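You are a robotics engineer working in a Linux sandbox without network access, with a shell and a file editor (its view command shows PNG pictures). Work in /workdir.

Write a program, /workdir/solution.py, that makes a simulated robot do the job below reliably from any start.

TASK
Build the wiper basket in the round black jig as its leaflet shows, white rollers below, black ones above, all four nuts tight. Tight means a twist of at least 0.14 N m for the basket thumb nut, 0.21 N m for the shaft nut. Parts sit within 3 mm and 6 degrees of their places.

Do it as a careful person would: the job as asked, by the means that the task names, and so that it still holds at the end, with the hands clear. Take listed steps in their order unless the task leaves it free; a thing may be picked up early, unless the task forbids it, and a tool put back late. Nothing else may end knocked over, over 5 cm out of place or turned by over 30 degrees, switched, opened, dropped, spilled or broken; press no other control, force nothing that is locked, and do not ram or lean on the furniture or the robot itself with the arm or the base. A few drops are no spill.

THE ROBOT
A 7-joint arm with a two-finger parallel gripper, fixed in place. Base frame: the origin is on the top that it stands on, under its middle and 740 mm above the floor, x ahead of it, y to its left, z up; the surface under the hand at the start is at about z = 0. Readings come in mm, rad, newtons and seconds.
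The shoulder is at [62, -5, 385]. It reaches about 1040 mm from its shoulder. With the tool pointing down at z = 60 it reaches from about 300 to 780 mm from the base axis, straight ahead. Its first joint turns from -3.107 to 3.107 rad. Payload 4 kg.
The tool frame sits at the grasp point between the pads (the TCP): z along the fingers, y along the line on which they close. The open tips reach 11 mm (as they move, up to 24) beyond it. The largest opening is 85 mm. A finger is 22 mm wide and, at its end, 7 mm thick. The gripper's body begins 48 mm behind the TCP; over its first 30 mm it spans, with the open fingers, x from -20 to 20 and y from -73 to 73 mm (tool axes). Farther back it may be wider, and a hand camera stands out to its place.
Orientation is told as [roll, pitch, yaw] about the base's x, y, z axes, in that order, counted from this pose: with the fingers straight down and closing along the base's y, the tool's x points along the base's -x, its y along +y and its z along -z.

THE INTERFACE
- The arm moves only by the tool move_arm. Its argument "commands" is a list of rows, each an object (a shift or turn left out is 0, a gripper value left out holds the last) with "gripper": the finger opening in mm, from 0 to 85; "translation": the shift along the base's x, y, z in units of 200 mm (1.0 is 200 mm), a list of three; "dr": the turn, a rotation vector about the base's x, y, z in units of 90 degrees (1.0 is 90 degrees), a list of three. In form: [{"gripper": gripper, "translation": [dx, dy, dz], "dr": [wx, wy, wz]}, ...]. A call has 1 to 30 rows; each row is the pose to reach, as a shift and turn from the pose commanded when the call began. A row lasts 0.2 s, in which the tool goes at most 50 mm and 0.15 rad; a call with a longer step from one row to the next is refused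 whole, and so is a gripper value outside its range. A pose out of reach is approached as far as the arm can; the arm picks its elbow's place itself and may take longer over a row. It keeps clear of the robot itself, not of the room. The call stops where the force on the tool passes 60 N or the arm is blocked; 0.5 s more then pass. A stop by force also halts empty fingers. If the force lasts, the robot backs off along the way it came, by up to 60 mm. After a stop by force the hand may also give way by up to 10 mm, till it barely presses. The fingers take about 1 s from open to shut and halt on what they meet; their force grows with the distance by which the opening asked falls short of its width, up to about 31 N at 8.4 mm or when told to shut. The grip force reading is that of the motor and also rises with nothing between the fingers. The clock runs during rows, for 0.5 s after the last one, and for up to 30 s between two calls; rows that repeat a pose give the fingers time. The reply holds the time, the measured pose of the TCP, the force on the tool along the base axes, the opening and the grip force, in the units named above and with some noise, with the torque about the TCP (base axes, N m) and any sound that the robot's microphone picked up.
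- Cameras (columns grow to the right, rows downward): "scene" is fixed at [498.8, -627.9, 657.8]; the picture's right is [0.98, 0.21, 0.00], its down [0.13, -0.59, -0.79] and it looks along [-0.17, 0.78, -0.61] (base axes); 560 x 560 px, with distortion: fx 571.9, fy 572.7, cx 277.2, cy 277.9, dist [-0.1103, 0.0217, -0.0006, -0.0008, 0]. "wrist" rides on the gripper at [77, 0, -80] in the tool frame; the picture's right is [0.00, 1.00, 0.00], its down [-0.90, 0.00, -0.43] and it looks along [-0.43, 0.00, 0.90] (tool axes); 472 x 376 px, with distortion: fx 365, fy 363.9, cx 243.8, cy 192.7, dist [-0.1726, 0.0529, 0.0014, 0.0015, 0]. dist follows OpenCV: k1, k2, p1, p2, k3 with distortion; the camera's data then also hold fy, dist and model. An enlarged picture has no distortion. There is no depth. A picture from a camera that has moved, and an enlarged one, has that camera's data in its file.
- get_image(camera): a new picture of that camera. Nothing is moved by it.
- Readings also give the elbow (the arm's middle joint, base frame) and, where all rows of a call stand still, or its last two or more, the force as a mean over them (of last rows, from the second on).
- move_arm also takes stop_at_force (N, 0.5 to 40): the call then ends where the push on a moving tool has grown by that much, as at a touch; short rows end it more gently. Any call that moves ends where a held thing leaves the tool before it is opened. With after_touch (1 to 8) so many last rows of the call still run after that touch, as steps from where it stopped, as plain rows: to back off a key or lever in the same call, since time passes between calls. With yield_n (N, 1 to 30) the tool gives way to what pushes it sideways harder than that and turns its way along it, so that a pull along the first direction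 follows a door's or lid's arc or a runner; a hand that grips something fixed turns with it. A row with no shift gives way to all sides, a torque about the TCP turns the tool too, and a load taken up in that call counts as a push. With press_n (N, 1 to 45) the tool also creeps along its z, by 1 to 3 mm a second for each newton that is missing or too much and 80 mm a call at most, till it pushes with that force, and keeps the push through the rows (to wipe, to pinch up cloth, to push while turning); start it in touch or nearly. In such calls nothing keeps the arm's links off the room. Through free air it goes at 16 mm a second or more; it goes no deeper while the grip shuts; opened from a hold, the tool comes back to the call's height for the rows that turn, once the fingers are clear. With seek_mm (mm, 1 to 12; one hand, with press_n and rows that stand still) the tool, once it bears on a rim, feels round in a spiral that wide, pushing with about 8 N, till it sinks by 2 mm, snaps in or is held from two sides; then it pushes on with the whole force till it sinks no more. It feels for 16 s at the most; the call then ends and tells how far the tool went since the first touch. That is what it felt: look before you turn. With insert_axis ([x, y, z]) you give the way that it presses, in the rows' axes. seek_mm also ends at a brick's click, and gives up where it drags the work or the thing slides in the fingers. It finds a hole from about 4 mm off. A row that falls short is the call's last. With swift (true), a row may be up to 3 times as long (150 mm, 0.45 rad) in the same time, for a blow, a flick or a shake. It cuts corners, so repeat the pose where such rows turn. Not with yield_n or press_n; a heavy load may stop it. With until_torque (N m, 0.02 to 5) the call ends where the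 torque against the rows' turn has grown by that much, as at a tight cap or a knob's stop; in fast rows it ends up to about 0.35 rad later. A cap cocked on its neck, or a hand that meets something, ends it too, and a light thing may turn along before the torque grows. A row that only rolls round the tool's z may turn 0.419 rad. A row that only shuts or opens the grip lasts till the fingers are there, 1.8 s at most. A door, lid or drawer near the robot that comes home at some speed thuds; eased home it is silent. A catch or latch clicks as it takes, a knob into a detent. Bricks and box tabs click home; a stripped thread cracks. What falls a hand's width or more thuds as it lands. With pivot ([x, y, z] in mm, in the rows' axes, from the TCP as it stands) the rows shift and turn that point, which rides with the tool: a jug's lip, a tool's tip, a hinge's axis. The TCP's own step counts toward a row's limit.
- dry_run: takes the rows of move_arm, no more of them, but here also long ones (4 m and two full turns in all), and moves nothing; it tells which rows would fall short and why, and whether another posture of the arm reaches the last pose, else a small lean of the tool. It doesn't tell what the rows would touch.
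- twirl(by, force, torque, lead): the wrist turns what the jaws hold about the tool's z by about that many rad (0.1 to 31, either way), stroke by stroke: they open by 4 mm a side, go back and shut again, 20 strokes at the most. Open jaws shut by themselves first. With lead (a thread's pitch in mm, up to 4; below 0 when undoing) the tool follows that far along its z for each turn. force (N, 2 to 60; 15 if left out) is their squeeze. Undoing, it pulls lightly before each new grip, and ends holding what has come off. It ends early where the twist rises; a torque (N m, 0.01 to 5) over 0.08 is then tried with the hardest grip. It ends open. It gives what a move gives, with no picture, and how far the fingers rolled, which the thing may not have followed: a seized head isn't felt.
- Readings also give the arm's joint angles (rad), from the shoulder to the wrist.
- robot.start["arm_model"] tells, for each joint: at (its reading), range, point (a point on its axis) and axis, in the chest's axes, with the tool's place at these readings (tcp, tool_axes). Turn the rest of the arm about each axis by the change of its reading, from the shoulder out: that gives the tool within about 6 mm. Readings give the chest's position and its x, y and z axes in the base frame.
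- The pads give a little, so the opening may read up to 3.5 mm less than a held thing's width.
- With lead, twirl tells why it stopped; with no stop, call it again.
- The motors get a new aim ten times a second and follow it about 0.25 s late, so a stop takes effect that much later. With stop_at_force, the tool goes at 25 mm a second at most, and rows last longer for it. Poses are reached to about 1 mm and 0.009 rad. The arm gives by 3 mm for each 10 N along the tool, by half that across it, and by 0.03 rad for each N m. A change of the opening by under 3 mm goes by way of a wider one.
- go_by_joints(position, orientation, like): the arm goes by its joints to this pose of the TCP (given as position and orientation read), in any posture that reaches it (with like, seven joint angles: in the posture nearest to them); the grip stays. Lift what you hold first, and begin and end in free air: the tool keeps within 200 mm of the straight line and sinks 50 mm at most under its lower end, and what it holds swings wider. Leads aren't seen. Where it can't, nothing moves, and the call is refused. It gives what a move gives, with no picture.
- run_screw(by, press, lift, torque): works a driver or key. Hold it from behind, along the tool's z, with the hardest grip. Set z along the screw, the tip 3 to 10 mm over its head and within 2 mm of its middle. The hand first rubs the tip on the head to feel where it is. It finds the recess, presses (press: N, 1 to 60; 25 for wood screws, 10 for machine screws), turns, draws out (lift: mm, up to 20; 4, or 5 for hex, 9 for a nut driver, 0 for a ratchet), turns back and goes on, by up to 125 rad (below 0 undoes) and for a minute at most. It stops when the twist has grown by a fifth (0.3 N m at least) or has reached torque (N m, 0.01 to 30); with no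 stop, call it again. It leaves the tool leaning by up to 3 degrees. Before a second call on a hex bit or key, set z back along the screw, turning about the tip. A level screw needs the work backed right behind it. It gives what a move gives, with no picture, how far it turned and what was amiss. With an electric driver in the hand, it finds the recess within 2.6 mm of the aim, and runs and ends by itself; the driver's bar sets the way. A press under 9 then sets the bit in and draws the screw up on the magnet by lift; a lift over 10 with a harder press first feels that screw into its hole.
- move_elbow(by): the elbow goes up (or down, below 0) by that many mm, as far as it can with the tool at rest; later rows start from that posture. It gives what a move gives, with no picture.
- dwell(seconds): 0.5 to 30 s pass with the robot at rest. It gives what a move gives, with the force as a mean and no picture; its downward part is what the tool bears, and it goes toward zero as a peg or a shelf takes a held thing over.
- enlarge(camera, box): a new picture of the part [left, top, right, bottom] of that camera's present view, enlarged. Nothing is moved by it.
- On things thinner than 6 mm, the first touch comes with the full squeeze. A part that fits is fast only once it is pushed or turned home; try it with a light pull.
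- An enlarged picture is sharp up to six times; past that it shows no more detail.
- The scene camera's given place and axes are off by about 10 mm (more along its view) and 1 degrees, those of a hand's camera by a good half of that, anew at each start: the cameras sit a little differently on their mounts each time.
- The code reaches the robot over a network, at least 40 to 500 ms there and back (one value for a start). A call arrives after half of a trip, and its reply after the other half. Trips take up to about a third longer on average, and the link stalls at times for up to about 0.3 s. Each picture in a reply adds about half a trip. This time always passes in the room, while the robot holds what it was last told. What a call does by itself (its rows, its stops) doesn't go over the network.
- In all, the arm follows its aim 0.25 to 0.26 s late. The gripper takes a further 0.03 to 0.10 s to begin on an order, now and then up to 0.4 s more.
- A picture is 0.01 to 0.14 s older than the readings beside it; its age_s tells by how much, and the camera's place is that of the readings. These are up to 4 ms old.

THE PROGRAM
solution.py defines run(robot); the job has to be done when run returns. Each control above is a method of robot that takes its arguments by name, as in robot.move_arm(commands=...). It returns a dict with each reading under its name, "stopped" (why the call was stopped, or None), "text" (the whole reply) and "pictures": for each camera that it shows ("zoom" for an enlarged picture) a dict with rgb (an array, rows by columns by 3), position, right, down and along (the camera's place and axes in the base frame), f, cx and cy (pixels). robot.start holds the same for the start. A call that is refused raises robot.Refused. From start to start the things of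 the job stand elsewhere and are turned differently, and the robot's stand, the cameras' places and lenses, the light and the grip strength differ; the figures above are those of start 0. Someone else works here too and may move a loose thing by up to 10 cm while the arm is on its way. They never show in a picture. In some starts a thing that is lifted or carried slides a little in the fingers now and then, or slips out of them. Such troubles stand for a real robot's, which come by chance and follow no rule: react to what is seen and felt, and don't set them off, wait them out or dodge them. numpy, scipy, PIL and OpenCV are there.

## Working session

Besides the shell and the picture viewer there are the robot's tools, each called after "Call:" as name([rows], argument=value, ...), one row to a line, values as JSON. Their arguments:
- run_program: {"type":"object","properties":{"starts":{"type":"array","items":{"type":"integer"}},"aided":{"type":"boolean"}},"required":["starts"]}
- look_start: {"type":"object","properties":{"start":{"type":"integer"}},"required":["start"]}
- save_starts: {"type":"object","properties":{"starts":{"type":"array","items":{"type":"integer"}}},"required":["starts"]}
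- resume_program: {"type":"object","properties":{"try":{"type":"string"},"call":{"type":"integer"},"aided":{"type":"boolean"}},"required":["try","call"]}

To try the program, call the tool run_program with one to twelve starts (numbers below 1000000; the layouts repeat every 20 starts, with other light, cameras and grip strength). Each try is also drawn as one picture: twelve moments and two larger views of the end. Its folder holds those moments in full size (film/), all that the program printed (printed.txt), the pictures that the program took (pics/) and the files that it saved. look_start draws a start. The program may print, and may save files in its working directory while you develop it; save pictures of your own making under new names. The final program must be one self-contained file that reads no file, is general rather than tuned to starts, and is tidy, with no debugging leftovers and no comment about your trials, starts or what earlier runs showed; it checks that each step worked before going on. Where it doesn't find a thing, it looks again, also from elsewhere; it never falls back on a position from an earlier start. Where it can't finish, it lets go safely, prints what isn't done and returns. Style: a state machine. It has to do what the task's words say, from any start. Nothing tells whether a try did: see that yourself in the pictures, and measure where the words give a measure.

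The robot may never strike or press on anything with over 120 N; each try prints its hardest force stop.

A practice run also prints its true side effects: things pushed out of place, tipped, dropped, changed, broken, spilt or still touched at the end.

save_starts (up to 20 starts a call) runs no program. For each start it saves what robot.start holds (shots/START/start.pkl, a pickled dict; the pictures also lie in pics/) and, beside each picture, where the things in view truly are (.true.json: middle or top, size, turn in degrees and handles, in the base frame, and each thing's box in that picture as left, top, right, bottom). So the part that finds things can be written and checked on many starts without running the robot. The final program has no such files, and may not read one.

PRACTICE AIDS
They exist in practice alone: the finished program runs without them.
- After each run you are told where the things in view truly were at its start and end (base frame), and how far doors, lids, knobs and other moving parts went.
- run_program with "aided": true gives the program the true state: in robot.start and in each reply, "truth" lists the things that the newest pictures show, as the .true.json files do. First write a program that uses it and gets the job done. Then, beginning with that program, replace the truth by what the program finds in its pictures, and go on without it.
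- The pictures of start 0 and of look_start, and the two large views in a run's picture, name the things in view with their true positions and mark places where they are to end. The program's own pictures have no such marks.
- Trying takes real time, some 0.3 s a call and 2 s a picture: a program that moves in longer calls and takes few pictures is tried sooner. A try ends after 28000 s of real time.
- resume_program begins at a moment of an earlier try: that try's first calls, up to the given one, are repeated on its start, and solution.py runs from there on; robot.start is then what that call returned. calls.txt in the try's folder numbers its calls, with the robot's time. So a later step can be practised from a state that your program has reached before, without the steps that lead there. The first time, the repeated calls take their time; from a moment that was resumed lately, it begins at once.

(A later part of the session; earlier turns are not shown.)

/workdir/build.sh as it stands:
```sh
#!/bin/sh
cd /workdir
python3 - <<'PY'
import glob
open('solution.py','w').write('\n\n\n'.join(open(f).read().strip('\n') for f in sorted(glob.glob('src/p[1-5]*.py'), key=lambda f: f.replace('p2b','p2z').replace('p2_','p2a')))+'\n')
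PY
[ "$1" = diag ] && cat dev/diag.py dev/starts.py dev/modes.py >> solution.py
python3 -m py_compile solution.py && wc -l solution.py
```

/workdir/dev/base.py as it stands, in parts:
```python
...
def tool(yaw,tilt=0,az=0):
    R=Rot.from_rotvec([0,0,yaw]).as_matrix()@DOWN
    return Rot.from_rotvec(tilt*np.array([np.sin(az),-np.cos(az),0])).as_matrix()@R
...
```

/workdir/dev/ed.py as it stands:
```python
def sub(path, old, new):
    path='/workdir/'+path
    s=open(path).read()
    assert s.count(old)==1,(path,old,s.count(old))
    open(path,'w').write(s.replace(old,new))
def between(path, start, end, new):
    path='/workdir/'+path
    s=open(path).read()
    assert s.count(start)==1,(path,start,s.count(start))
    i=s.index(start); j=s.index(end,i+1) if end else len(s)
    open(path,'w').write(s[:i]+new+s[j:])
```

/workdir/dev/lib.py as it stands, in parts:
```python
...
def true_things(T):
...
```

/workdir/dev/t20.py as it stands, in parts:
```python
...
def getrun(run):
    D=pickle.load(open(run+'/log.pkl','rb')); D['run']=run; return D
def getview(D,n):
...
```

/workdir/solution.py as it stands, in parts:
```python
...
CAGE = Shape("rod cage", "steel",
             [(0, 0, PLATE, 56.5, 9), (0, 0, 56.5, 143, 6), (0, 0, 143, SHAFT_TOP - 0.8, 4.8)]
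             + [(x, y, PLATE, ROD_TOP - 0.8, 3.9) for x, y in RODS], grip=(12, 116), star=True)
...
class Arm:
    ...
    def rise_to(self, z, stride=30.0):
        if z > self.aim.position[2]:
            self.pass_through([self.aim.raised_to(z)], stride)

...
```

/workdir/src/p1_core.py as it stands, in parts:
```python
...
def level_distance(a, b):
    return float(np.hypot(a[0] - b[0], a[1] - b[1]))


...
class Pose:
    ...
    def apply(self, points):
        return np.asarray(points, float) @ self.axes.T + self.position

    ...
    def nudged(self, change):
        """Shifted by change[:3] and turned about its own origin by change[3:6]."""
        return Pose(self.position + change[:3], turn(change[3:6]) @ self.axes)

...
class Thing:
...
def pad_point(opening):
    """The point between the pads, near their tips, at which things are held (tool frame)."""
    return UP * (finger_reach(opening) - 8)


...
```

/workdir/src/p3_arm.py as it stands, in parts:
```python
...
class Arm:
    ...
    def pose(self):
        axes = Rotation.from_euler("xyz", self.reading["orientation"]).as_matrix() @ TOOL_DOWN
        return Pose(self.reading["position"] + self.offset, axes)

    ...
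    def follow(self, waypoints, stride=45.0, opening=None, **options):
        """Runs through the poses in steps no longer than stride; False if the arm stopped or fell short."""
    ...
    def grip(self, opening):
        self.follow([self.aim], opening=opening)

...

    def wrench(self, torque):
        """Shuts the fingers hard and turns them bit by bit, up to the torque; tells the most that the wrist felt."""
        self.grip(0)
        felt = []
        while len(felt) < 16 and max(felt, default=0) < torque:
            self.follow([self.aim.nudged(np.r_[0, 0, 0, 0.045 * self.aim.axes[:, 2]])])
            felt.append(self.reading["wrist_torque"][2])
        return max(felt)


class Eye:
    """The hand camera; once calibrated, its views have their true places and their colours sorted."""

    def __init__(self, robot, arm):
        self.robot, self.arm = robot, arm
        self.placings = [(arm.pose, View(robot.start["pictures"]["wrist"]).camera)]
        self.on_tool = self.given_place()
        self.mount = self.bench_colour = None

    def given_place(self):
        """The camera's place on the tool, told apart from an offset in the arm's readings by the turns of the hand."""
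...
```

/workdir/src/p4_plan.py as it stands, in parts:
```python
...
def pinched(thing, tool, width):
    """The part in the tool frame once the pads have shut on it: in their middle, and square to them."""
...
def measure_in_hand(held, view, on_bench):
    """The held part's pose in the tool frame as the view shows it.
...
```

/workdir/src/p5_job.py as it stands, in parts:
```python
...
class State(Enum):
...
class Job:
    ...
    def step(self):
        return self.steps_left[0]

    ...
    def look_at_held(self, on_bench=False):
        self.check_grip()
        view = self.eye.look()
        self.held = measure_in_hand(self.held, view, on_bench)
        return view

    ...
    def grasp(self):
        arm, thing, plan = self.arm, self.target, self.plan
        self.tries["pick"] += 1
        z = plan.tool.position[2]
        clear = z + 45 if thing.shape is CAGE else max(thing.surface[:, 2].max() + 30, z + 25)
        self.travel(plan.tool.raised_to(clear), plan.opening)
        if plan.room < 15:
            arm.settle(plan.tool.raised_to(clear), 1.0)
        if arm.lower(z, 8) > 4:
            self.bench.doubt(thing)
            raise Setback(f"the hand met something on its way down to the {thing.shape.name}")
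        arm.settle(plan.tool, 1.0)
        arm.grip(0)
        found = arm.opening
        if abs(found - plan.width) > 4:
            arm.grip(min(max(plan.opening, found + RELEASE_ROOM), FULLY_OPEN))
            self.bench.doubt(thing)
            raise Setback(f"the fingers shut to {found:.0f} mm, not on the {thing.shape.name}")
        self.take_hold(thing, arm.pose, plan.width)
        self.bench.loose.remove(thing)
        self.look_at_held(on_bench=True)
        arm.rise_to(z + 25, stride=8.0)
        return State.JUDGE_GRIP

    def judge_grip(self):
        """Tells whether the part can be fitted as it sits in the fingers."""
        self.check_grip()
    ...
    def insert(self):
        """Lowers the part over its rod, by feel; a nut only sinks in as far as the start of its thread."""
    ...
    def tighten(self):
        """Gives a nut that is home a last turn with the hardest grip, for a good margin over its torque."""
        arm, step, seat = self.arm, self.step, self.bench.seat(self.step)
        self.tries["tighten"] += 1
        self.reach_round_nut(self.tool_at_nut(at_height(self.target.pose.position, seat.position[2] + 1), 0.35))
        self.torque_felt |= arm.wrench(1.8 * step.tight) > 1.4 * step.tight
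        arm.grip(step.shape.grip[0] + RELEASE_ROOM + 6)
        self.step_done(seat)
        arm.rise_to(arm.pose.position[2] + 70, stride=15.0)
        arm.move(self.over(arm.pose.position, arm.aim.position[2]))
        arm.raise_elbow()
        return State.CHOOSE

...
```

```bash
cd /workdir && cat src/p4_plan.py
```

```text
# ---------------------------------------------------------------- parts in the hand

def gripping(thing, direction, pitch, width, tips):
    """The tool pose that has a resting part between the pads, with the fingertips so high over its lowest point.

    The camera is on the side of the direction, and a pitch above 0 points the fingers that way.
    """
    _, _, bottom, top, _ = thing.shape.cylinders[0]
    point = thing.pose.apply(UP * (tips + 8 if thing.upright else (bottom + top) / 2))
    axes = turn(UP * direction) @ turn([0, -pitch, 0]) @ turn(UP * np.pi) @ TOOL_DOWN
    tool = Pose(point - axes @ pad_point(width), axes)
    lowest_tip = tool.apply([[side * 11, 0, finger_reach(width)] for side in (-1, 1)])[:, 2].min()
    floor = thing.pose.position[2] if thing.upright else thing.surface[:, 2].min()
    return tool.shifted(UP * max(floor + tips - lowest_tip, 0))


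def pinched(thing, tool, width):
    """The part in the tool frame once the pads have shut on it: in their middle, and square to them."""
    shape, pose, pad = thing.shape, tool.inverse() @ thing.pose, Pose(pad_point(width))
    axis = pose.axes[:, 2]
    square = axis * ([0, 1, 0] if abs(axis[1]) > 0.7 else [1, 0, 1])
    pose = pad.nudged(np.r_[0, 0, 0, np.cross(axis, square / np.linalg.norm(square))]) @ pad.inverse() @ pose
    if shape in TUBES and pose.lean < LYING:       # of its two like ends, the one nearer the palm is called the top
        pose = pose @ Pose(UP * shape.height, turn([0, np.pi, 0]))
    return squared_up(Thing(shape, pose.shifted(-Thing(shape, pose).middle * [0, 1, 0])))


def squared_up(held):
    """A round part is spun so that it tips over about the tool's y, or about its x if it is held by its ends."""
    if held.shape.star:
        return held
    across = held.pose.axes[0 if abs(held.pose.axes[1, 2]) > 0.7 else 1]
    return Thing(held.shape, held.pose @ standing(np.zeros(3), bearing(across) - np.pi / 2), held.score)


def measure_in_hand(held, view, on_bench):
    """The held part's pose in the tool frame as the view shows it.

    One view tells depth poorly. But a part that still rests on the bench is at a known height, and
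    one that hangs between the pads can only have slid down or swung.
    """
    pad = Pose(pad_point(held.shape.grip[0]))
    down = -view.tool.axes[2] * [1, 0, 1]
    down /= np.linalg.norm(down)
    across = np.cross([0, 1, 0], down)
    spread = (1.5, 0.5, 0.15, 0.01, 0.02, 0.04) if on_bench else (0.15, 0.3, 1.0, 0.01, 0.03, 0.02)

    def in_hand(values):
        aside, y, slide, roll, pitch, spin = values
        moved = pad.nudged(np.r_[aside * across + slide * down + [0, y, 0], roll, pitch, 0])
        return moved @ pad.inverse() @ held.pose @ standing(np.zeros(3), spin)

    def fit(start):
        change, support = fit_edges(held.shape, [view], lambda values, _: view.tool @ in_hand(start + values),
                                    spread, (3, 2, 1.2, 0.8))
        return Thing(held.shape, in_hand(start + change), support)

    unit = np.eye(6)
    starts = [aside * unit[0] for aside in (-3, 3)] if on_bench else [slide * unit[2] for slide in (-3, 3, 6, 10)]
    starts += [pitch * unit[4] for pitch in (-0.3, -0.12, 0.12, 0.3)]
    starts += [spin * unit[5] for spin in (-0.2, -0.08, 0.08, 0.2) if held.shape.star]
    best, rival = fit(np.zeros(6)), max(map(fit, starts), key=lambda thing: thing.score)
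    return squared_up(rival if rival.score > best.score + 0.06 else best)


# ---------------------------------------------------------------- planning

RELEASE_ROOM = 10.0         # by which the fingers open to let a part go


@dataclass
class Option:
    """A tool pose at which a part could be gripped or let go."""
    tool: Pose
    cost: float
    width: float            # of the part between the pads
    room: float             # by which the open fingers are wider than that
    part: Pose = None       # the part's pose, where it is let go
    then: Pose = None       # the tool pose from which it would be taken up again

    @property
    def opening(self):
        return self.width + self.room

    @property
    def tools(self):
        return [self.tool, self.then] if self.then else [self.tool]


class Planner:
    """Chooses tool poses that the arm can reach and that keep the hand clear of other things."""
    AMPLE = 20.0            # more clearance than this is worth nothing
    MOST_TILT = 1.0         # of the tool from straight down
    BODY = np.vstack([box_points(low, high, np.inf) for low, high in hand_boxes(FULLY_OPEN)[8:]])

    def __init__(self, arm, bench):
        self.arm, self.bench = arm, bench
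        self.failed = []    # tool poses with which the present step went wrong

    def feasible(self, tool, rise):
        """Whether the arm reaches the pose and one above it, and the hand stays off the bench."""
        return (np.pi - tool.lean < self.MOST_TILT and tool.apply(self.BODY)[:, 2].min() > 8
                and self.arm.within_reach(tool) and self.arm.within_reach(tool.shifted(UP * rise)))

    def strain(self, tool):
        """The cost of coming near the arm's limits, or near a pose that has failed."""
        folded, stretched = np.abs(self.arm.stretch(tool) - np.array(self.arm.STRETCH))
        repeats = sum(level_distance(tool.position, other.position) < 30 and angle_between(tool, other) < 0.45
                      for other in self.failed)
        return 3 * self.arm.twist(tool) + max(25 - min(folded, stretched), 0) + 10 * max(9 - folded, 0) + 25 * repeats

    def crowding(self, tool, opening, solids, clutter):
        """The cost of coming near other things on the way down to the pose; a part must not be touched at all."""
        gap = min(hand_gap(tool.shifted(UP * rise), opening, solids, self.AMPLE) for rise in (0, 25, 50, 80))
        if gap < 0.5:
            return np.inf
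        gap = hand_gap(tool, opening, clutter, gap)
        return self.AMPLE - gap + 4 * max(5 - gap, 0) + 10 * max(-gap, 0)

    def best(self, options, solids, rise):
        """The cheapest of the options that the robot can get to, or None."""
        if not options:
            return None
        queue = [(option.cost + self.strain(option.tool), k, False) for k, option in enumerate(options)
                 if all(self.feasible(tool, rise) for tool in option.tools)]
        heapq.heapify(queue)
        clutter = self.bench.clutter_points([option.tool.position for option in options])
        refusals = 0
        while queue and refusals < 25:
            cost, k, complete = heapq.heappop(queue)
            if not complete:
                cost += sum(self.crowding(tool, options[k].opening, solids, clutter) for tool in options[k].tools)
                if cost < np.inf:
                    heapq.heappush(queue, (cost, k, True))
            elif self.arm.can_get_to(options[k].tool, rise):
                return options[k]
            else:
                refusals += 1
        return None

    def rests(self, held, spot, turns):
        """The ways in which the held part could rest on the spot, upright ones first: lean, part and tool."""
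        for lean in held.shape.leans:
            for side, k in product((1, -1) if lean == LYING else (1,), range(turns)):
                part = standing(spot, 2 * np.pi * k / turns) @ resting(held.shape, side * lean)
                yield lean, part, part @ held.pose.inverse()

    def least_lean(self, held, spot):
        """How near to upright the held part could be set down on the spot."""
        return next((lean for lean, _, tool in self.rests(held, spot, 12)
                     if self.feasible(tool, 20) and self.arm.stretch(tool) > self.arm.STRETCH[0] + 12), np.inf)

    def grasp(self, thing, seat=None):
        """How to take a part up: from straight above if it stands, else at a slant with which it can be righted.

        Where other things bar that slant, any grip will do that brings it out into the open.
        """
        shape, pose = thing.shape, thing.pose
        all_round = self.arm.azimuth(pose.position) + np.arange(-11, 12) * np.pi / 15
        along, slants = bearing(pose.axes[:, 2]) + np.array([0, np.pi]), 0.06 * np.arange(-16, 17)
        if thing.upright:
            ways = list(product(all_round, slants[6::2], shape.grip[:1], shape.grip[1:]))
        elif pose.lean > 2.8:
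            ways = list(product(all_round, slants, shape.grip[:1], [2]))
        else:
            ways = list(product(along, slants, shape.grip[:1], [2, 9]))
            if abs(pose.lean - LYING) < 0.35:
                ways += product(along + np.pi / 2, slants, [shape.height], [2, 9])
        if seat is None or not thing.upright:
            seat = at_height(self.arm.shoulder + 450 * heading(0.0), 0)
        leans, options = {}, []
        for direction, pitch, width, tips in ways:
            tool = gripping(thing, direction, pitch, width, tips)
            held = pinched(thing, tool, width)
            attitude = tuple(held.pose.axes[:, 2].round(2))
            if attitude not in leans:
                leans[attitude] = self.least_lean(held, seat)
            lean = leans[attitude]
            if thing.upright:
                cost = 50 * abs(pitch) + 15 * (abs(pitch) > 0.01) + 100 * (lean > 0)
                cost += shape.star * 15 * abs(wrap(direction - pose.yaw, THIRD / 2))
            else:
                cost = 120 * lean + 50 * abs(abs(pitch) - abs(pose.lean - lean) / 2) + 4 * tips
            options += [Option(tool, cost + 30 - 1.5 * room, width, room) for room in (18, 9) if cost < np.inf]
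        rods = thing.surface[(np.linalg.norm(SURFACE[shape][:, :2], axis=1) > 30) & (shape is CAGE)]
        return self.best(options, np.vstack([self.bench.solids(but=thing), rods]), 70)

    def fitting(self, held, step):
        """Where to let go of the held part: on its seat, or as little above it as the palm allows."""
        seat, width, solids = self.bench.seat(step), held.shape.grip[0], self.bench.solids()
        yaws = np.arange(0, 2 * np.pi - 0.01, THIRD if held.shape.star else np.pi / 12)
        options = []
        if step.pitch:
            outward = heading(self.arm.azimuth(seat.position) + np.pi / 2)
            for yaw, lean in product(yaws, (0, 0.015, 0.03, 0.05)):
                part = (seat @ standing(np.zeros(3), yaw)).nudged(np.r_[0, 0, 0, lean * outward])
                options.append(Option(part @ held.pose.inverse(), 1500 * lean, width, RELEASE_ROOM, part))
        else:
            for yaw in yaws:
                for drop in np.arange(0, step.gates[-1] - step.seat - 5, 2.0):
                    part = seat @ standing(UP * drop, yaw)
                    tool = part @ held.pose.inverse()
                    if self.arm.within_reach(tool) and hand_gap(tool, width + RELEASE_ROOM, solids, 3.0) == 3.0:
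                        options.append(Option(tool, 2 * drop, width, RELEASE_ROOM, part))
                        break
        return self.best(options, solids, min(step.gates[0] - step.seat + 30, 120))

    def parking(self, held, width):
        """Where to set the held part down: upright if that can be, else so that it can be righted from there."""
        shape, grid = held.shape, self.bench.grid
        room = ndimage.distance_transform_edt(self.bench.heights() == 0)[::3, ::3] * grid.step - shape.radius
        spots = grid.points(0)[::3, ::3]
        radius = np.linalg.norm((spots - self.arm.shoulder)[..., :2], axis=2)
        cost = 0.15 * np.linalg.norm((spots - self.arm.pose.position)[..., :2], axis=2) - np.minimum(room, 55)
        cost[(room < 20) | (radius < 320) | (radius > 640)] = np.inf
        options = []
        for _ in range(16):
            cell = np.unravel_index(np.argmin(cost), cost.shape)
            if np.isinf(cost[cell]):
                break
            for lean, part, tool in self.rests(held, spots[cell], 24):
                then = gripping(Thing(shape, part), bearing(-part.axes[:, 2]), 0.9, shape.grip[0], 2) if lean else None
                options.append(Option(tool, cost[cell] + 300 * lean, width, RELEASE_ROOM, part, then))
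            cost[np.linalg.norm(spots - spots[cell], axis=2) < 65] = np.inf
        return self.best(options, self.bench.solids(), 70)
```

```bash
cd /workdir && cat dev/t20.py dev/t21.py dev/lib.py; grep -n "grip=" src/p1_core.py
```

```text
exec(open('dev/lib.py').read())
def getrun(run):
    D=pickle.load(open(run+'/log.pkl','rb')); D['run']=run; return D
def getview(D,n):
    v=[v for v in D['views'] if v['n']==n][0]
    js=sorted(glob.glob(D['run']+'/pics/*wrist.json'))
    c=json.load(open(js[0]))
    V=View(dict(c,rgb=v['image'])); V.image=v['image'].astype(np.float32)
    V.camera=Pose(*v['cam']); V.tool=Pose(*v['tool'])
    if not v['cal']: V.camera=V.camera@Pose(*D['mount'])
    V.mask_hand(v['w'],0.7); V.sort_colours(D['bench']); V.truth=v['truth']; V.w=v['w']
    return V
exec(open('dev/t20.py').read())
import re
def confirms(run):
    D=getrun(run); jig=Pose(*D['jig']); k=0; cage=jig.shifted(UP*JIG_TOP); done=[]; out=[]; first_rod=None
    L=[l for l in open(run+'/printed.txt') if l.strip()]
    for i,l in enumerate(L):
        m=re.match(r'    cage \[\s*(\S+)\s+(\S+?)\s*\] (\S+)',l)
        if m: cage=standing(jig.position+[float(m[1]),float(m[2]),JIG_TOP],jig.yaw+float(m[3]))
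        m=re.match(r'\[.* pic (\d+)\] confirm',l)
        if m:
            n=int(m[1]); V=[getview(D,n+1),getview(D,n+2)]; step=LEAFLET[k]
            seat=min((cage@standing([0,0,0],j*THIRD)@standing([*step.place,step.seat]) for j in range(3)),key=lambda p:level_distance(p.position,V[0].tool.position))
            T=[t for t in true_things(V[0].truth or []) if t.shape is step.shape and level_distance(t.middle,seat.position)<6]
            dz=min((t.pose.position[2]-seat.position[2] for t in T),key=abs,default=None)
            out.append((run,n,step,seat,V,([Thing(CAGE,cage)] if k else [])+list(done),dz))
        if l.startswith('fitted'):
            if k and not LEAFLET[k].pitch: done.append(Thing(step.shape,seat))
            k+=1
    return out
if __name__=='__main__':
  for run in sys.argv[1:]:
    for run,n,step,seat,V,others,dz in confirms(run):
        sp=(0.6, 0.6, 1.0, 0.005, 0.005, 0.01)
        f=lambda p,spans=(1.5,1.0,1.0),sp=sp: fit_pose(step.shape,p,V,sp,spans,others)
        base=f(seat); multi=[f(seat.shifted(1.2*heading(k*THIRD/2))) for k in range(6)]; b=max([base]+multi,key=lambda t:t.score)
        ups=[f(seat.shifted(UP*a)) for a in np.arange(4,step.gates[0]-step.seat+1,4.0)]
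        ups=[u for u in ups if u.pose.position[2]-seat.position[2]>3]
        u=max(ups,key=lambda t:t.score,default=None)
        print(run[5:],n,step.shape.name[:6],'true dz',dz and round(dz,1),'base %.2f'%base.score,(base.pose.position-seat.position).round(1),'multi %.2f'%b.score,(b.pose.position-seat.position).round(1),'up',u and ('%.2f %.1f'%(u.score,u.pose.position[2]-seat.position[2])), '<<<<' if u and u.score>b.score-0.1 else '')
import pickle, json, glob, time, sys
for f in sorted(glob.glob('/workdir/src/p[1-5]*.py')): exec(compile(open(f).read(),f,'exec'))
np.set_printoptions(precision=3,suppress=True,linewidth=170)
def draw(view,things,im=None,s=1):
    if im is None: im=cv2.resize(view.image.clip(0,255).astype(np.uint8),None,fx=s,fy=s,interpolation=cv2.INTER_CUBIC)
    for t in things:
        p,_=outline(t.shape,t.pose.local(view.eye))
        for u in view.project(t.pose.apply(p)):
            u=(u+.5)*s-.5
            if 0<=u[0]<im.shape[1]-1 and 0<=u[1]<im.shape[0]-1: im[int(round(u[1])),int(round(u[0]))]=(0,255,0) if s>1 else (255,0,255)
            if s>1: cv2.circle(im,(int(round(u[0])),int(round(u[1]))),1,(255,0,255),-1)
    return im
def tile(ims,cols,out='/workdir/pics/a.png'):
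    h=max(i.shape[0] for i in ims); w=max(i.shape[1] for i in ims); rows=-(-len(ims)//cols)
    M=np.zeros((rows*h,cols*w,3),np.uint8)
    for k,i in enumerate(ims):
        if i.ndim==2: i=np.dstack([i]*3)
        M[k//cols*h:k//cols*h+i.shape[0],k%cols*w:k%cols*w+i.shape[1]]=i
    cv2.imwrite(out,M[...,::-1])
NAMES={'rod cage':CAGE,'steel spider':SPIDER,'white wiper roller':WHITE_ROLLER,'black wiper roller':BLACK_ROLLER,'spacer tube':SPACER,'spreader dish':DISH,'basket thumb nut':THUMB_NUT,'shaft nut':SHAFT_NUT}
def true_things(T):
    out=[]
    for t in T:
        s=NAMES.get(t['name'])
        if s is None: continue
        c=np.array(t['centre'],float); yaw=np.radians(t['yaw'])
        if s.star: yaw+=np.pi/2; c=c-12*heading(yaw)
        th=Thing(s,standing(c-UP*s.height/2,yaw)); th.tilt=t['tilt']; out.append(th)
    return out
def load(run):
    D=pickle.load(open(run+'/log.pkl','rb')); V=[]
    for l in D['log']:
        v=View(l['pic']); v.tool=Pose(l['pos'],l['axes']); v.mask_hand(l['w'],5); v.tag=l['tag']; V.append(v)
    return D,V
def prep(run):
    D,V=load(run); J=[v for v in V if v.tag=='jig'][:4]
    if J:
        S=[(v,fit_jig(v,spot_jig(v,D['jig'],60))) for v in J]
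    else:
        S=[(v,fit_jig(v,spot_jig(v,D['jig'],60))) for v in V[2:3]]
    V=[v for v in V if v.tag!='jig']+J
    m,j=calibrate(V,S)
    for v in V: v.camera=v.camera@m
    return D,V,j,m
135:                 grip=(2 * radius, length - 17), leans=(0.0, LYING))
143:                  [(0, 0, 16, 4.5, 1), (0, 0, 0, 4.5, -1)], grip=(24, 4), leans=(0.0, LYING, np.pi), tipped=(0.84,))
145:                  grip=(28, 13), leans=(0.0, LYING, np.pi), tipped=(1.25,))
147:             [(0, 0, 12.3, 25.8, 1), (0, 0, 14, 10.7, 1), (0, 0, 14, 6.6, 1), (0, 0, 0, 6.6, -1)], grip=(58, 4))
149:               [(0, 0, 17, 6.7, 1)] + [(x, y, PLATE, 4.7, 1) for x, y in RODS], grip=(24, 6.5), star=True)
152:             + [(x, y, PLATE, ROD_TOP - 0.8, 3.9) for x, y in RODS], grip=(12, 116), star=True)
```

```bash
cd /workdir && python3 - <<'EOF'
import sys; sys.path.insert(0,'dev')
from ed import *
sub('src/p4_plan.py','''    starts = [aside * unit[0] for aside in (-3, 3)] if on_bench else [slide * unit[2] for slide in (-3, 3, 6, 10)]
''','''    slides = np.r_[-3, np.arange(3, max(held.shape.height - held.shape.grip[1], 11), 3.5)]
    starts = [aside * unit[0] for aside in (-3, 3)] if on_bench else [slide * unit[2] for slide in slides]
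''')
between('src/p3_arm.py','    def wrench(self, torque):','\n\nclass Eye:','''    def wrench(self, torque):
        """Shuts the fingers hard and turns them bit by bit up to the torque; tells the most felt twice running."""
        self.grip(0)
        most = last = 0.0
        for _ in range(16):
            self.follow([self.aim.nudged(np.r_[0, 0, 0, 0.045 * self.aim.axes[:, 2]])])
            felt = self.reading["wrist_torque"][2]
            most, last = max(most, min(felt, last)), felt
            if most > torque:
                break
        return most
''')
sub('src/p5_job.py','arm.wrench(1.8 * step.tight) > 1.4 * step.tight','arm.wrench(1.8 * step.tight) > 1.25 * step.tight')
EOF
cat > dev/t22.py <<'EOF'
exec(open('dev/t20.py').read())
import re
def pairs(run):
    D=getrun(run); L=[l for l in open(run+'/printed.txt') if l.strip()]; out=[]; shape=None; g=None
    for i,l in enumerate(L):
        m=re.match(r'\[.* pic (\d+)\] (\w+)',l)
        if not m: continue
        n,st=int(m[1]),m[2]
        if st=='grasp' and any(x.startswith('    held') for x in L[i+1:i+4]): g=n+1
        if st=='align' and g: out.append((g,n+1)); g=None
    return D,out
for run in sys.argv[1:]:
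    D,P=pairs(run)
    for g,a in P:
        try: V0,V1=getview(D,g),getview(D,a)
        except IndexError: continue
        pad=V0.tool.apply(pad_point(24))
        T=[t for t in true_things(V0.truth) if t.tilt<3]
        if not T: continue
        t=min(T,key=lambda t:level_distance(t.middle,pad))
        if level_distance(t.middle,pad)>10: continue
        h0=measure_in_hand(pinched(t,V0.tool,t.shape.grip[0]),V0,True)
        t0=time.time(); h1=measure_in_hand(h0,V1,False); dt=time.time()-t0
        T1=[x for x in true_things(V1.truth) if x.shape is t.shape]
        w=Thing(t.shape,V1.tool@h1.pose)
        x=min(T1,key=lambda x:np.linalg.norm(x.middle-w.middle),default=None)
        err=x and w.middle-x.middle
        slid=(V1.tool@h0.pose).position[2]-w.pose.position[2]
        if x is None or abs(err).max()>2 or abs(slid)>2: print(run[5:],a,t.shape.name,'slid %.1f'%slid,'%.2f'%h1.score,'err',err,'%.1fs'%dt,flush=True)
EOF
(for r in 315 313 309 305; do python3 dev/t22.py runs/037_start$r > /tmp/t22_$r.txt 2>&1 & done; wait); cat /tmp/t22_*.txt
```

```text
037_start313 29 white roller slid 0.6 0.20 err [-101.316  -81.339  272.593] 0.8s
037_start315 16 rod cage slid 23.6 0.57 err [-1.184 -0.006 -0.796] 2.6s
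037_start315 28 white roller slid 2.5 0.80 err [-1.283 -0.435  0.345] 0.7s
```

```bash
cd /workdir && sed -n '/^class Bench/,$p' src/p2b_parts.py
```

```text
class Bench:
    """What the hand camera has told: the jig, the fitted and the loose parts, and the heights of all else."""
    LOOSE_HEIGHT = 58.0         # a small part may stand anywhere
    ROBOT_PLATE = ((-105, -150, 100), (105, 205, 100))

    def __init__(self, jig):
        self.jig = jig
        self.grid = Grid(jig.pose.position, 700, 4.0)
        self.clutter = np.zeros((self.grid.count,) * 2)
        self.fitted, self.loose = [], []
        self.doubted = []       # parts that were thought to be there, but could not be had
        self.outdated = False   # whether something may have moved since stock was taken

    @property
    def cage(self):
        """The cage's pose, or the one that the jig will give it."""
        return self.fitted[0].pose if self.fitted else self.jig.pose.shifted(UP * JIG_TOP)

    def seat(self, step):
        return self.cage @ standing([*step.place, step.seat])

    def fit(self, thing):
        self.fitted.append(thing)
        self.loose = [other for other in self.loose if other.shape is not thing.shape or not overlap(other, thing)]

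    def doubt(self, thing):
        """Asks for a new look, in which others are preferred to this part."""
        self.doubted.append(thing)
        self.outdated = True

    def doubts(self, thing):
        return sum(thing.shape is other.shape and level_distance(thing.middle, other.middle) < 8
                   for other in self.doubted)

    def others(self, thing):
        return [other for other in self.fitted + self.loose if other is not thing]

    def candidates(self, overlay, shape, count, askew=False):
        """Where parts of the shape might rest: on the bench or the jig, or askew on whatever else there is."""
        floors = [0.0] if shape is CAGE else [0.0, JIG_TOP]
        if askew:
            floors = [4.0, JIG_TOP + PLATE, 22.0]
            floors += [thing.pose.position[2] + PLATE for thing in self.fitted if thing.shape is SPIDER]
        for lean, floor in product(shape.leans + shape.tipped, floors):
            period = THIRD if shape.star else 0 if lean in (0, np.pi) else np.pi if shape in TUBES else 2 * np.pi
            for pose in overlay.likely_poses(shape, resting(shape, lean).shifted(UP * floor), period, count):
                thing = examine(shape, pose, overlay.views, self.jig, self.fitted, askew)
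                yield Thing(shape, thing.pose, thing.score * 0.85 ** askew)

    def take_stock(self, views, least_score=0.45, sought=None):
        """Finds the parts that are not fitted yet, the sought kind more thoroughly, then maps all else."""
        wanted = Counter(step.shape for step in LEAFLET[len(self.fitted):])
        overlay = Overlay(views, Grid(self.jig.pose.position, 560, 1.5))
        found = [thing for shape, count in wanted.items() for thing in self.candidates(overlay, shape, count + 3)]
        if sought:
            found += self.candidates(overlay, sought, wanted[sought] + 3, askew=True)
        self.loose = []
        for thing in sorted(found, key=lambda thing: thing.score * 0.85 ** self.doubts(thing), reverse=True):
            if (thing.score > least_score and wanted[thing.shape]
                    and not any(overlap(thing, other) for other in self.others(thing))):
                wanted[thing.shape] -= 1
                self.loose.append(thing)
        self.map_clutter(views)
        self.outdated = False

    def check(self, thing, views):
        """The loose part as the views show it, if it is within a few mm of where it is thought to be."""
        starts = [thing.pose] + [thing.pose.shifted(4 * heading(k * THIRD / 2)) for k in range(6)]
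        fits = [examine(thing.shape, pose, views, self.jig, self.others(thing)) for pose in starts]
        return max(fits, key=lambda fit: fit.score + 0.03 * (fit is fits[0]))

    def seek(self, thing, views):
        """The loose part as the views show it, wherever it may have gone within a hand's width."""
        overlay = Overlay(views, Grid(thing.middle, 115 + 2 * thing.shape.radius, 1.2))
        found = [fit for askew in (False, True) for fit in self.candidates(overlay, thing.shape, 3, askew)
                 if not any(overlap(fit, other) for other in self.others(thing))]
        return max([self.check(thing, views)] + found, key=lambda fit: fit.score)

    def map_clutter(self, views):
        """Unknown things reach up to where some view shows the bench behind them, or rise as a leaflet does."""
        known = [self.jig] + self.fitted + self.loose
        clear = [(view.colours["bench"] | view.silhouettes(known, 3)).astype(np.uint8) for view in views]

        def empty_at(z):
            return np.any([np.logical_and(*view.rectify(mask, self.grid, z)) for view, mask in zip(views, clear)],
                          axis=0)

        patches, _ = ndimage.label(ndimage.binary_opening(empty_at(0)))
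        filled = patches != patches[self.grid.cells(self.jig.pose.position)]
        slope = 80 + 1.4 * self.grid.step * ndimage.distance_transform_edt(filled)
        heights = np.zeros(filled.shape)
        for z in range(10, 280, 10):
            heights[filled] = z
            filled &= ~empty_at(z)
        self.clutter = np.minimum(ndimage.grey_closing(heights, 3), slope)
        plate = box_points(*self.ROBOT_PLATE, 3)
        np.maximum.at(self.clutter, self.grid.cells(plate), plate[:, 2])

    def heights(self):
        heights = self.clutter.copy()
        for thing in [self.jig] + self.fitted + self.loose:
            np.maximum.at(heights, self.grid.cells(thing.surface), thing.surface[:, 2])
        return heights

    def skyline(self):
        """The heights that have to be cleared on the way, with room to spare."""
        return np.maximum(ndimage.maximum_filter(self.heights(), 11), self.LOOSE_HEIGHT) + 12

    def solids(self, but=None):
        """Points on all the things whose shape is known."""
        pins = self.jig.pose.apply([(*pin, z) for pin in JIG_PINS for z in (12, 15, 18)])
        return np.vstack([pins] + [thing.surface for thing in [self.jig] + self.others(but)])

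    def clutter_points(self, places):
        """Points on the unknown things round about the places."""
        tops = self.grid.points(0)[::2, ::2]
        heights = ndimage.maximum_filter(self.clutter, 2)[::2, ::2]
        foot = ndimage.minimum_filter(heights, 3)
        points = np.vstack([(tops + (heights - drop)[..., None] * UP)[heights - drop > foot - (drop == 0) * (foot > 0)]
                            for drop in range(0, 270, 12)])
        return points[((points > np.min(places, axis=0) - 300) & (points < np.max(places, axis=0) + 300)).all(1)]
```

```bash
cd /workdir && python3 - <<'EOF'
import sys; sys.path.insert(0,'dev')
from ed import *
sub('src/p5_job.py','''        arm.rise_to(z + 25, stride=8.0)
        return State.JUDGE_GRIP
''','''        arm.rise_to(z + 25, stride=8.0)
        if thing.shape is CAGE:         # heavy as it is, it may slide far down between the pads
            self.look_at_held()
        return State.JUDGE_GRIP
''')
EOF
./build.sh; awk 'length>120' solution.py | wc -l; python3 -m pyflakes solution.py 2>&1 | head; sed -n 1,40p solution.py
```

```text
1819 solution.py
0
python3.13: No module named pyflakes
"""Builds the wiper basket in its jig, step by step as the leaflet shows.

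Lengths are in mm and angles in rad, in the robot's base frame unless a comment says otherwise.
"""
import heapq
from collections import Counter
from dataclasses import dataclass, field
from enum import Enum, auto
from functools import cache
from itertools import product

import cv2
import numpy as np
from scipy import ndimage
from scipy.optimize import least_squares
from scipy.spatial.transform import Rotation

UP = np.array([0.0, 0.0, 1.0])
THIRD = 2 * np.pi / 3
LYING = np.pi / 2


# ---------------------------------------------------------------- geometry

def wrap(angle, period=2 * np.pi):
    return (angle + period / 2) % period - period / 2


def heading(angle):
    """Level unit vector(s) that point along the angle."""
    return np.stack([np.cos(angle), np.sin(angle), np.zeros_like(angle)], -1)


def bearing(vector):
    return float(np.arctan2(vector[1], vector[0]))


def turn(rotation_vector):
    return cv2.Rodrigues(np.asarray(rotation_vector, float))[0]
```

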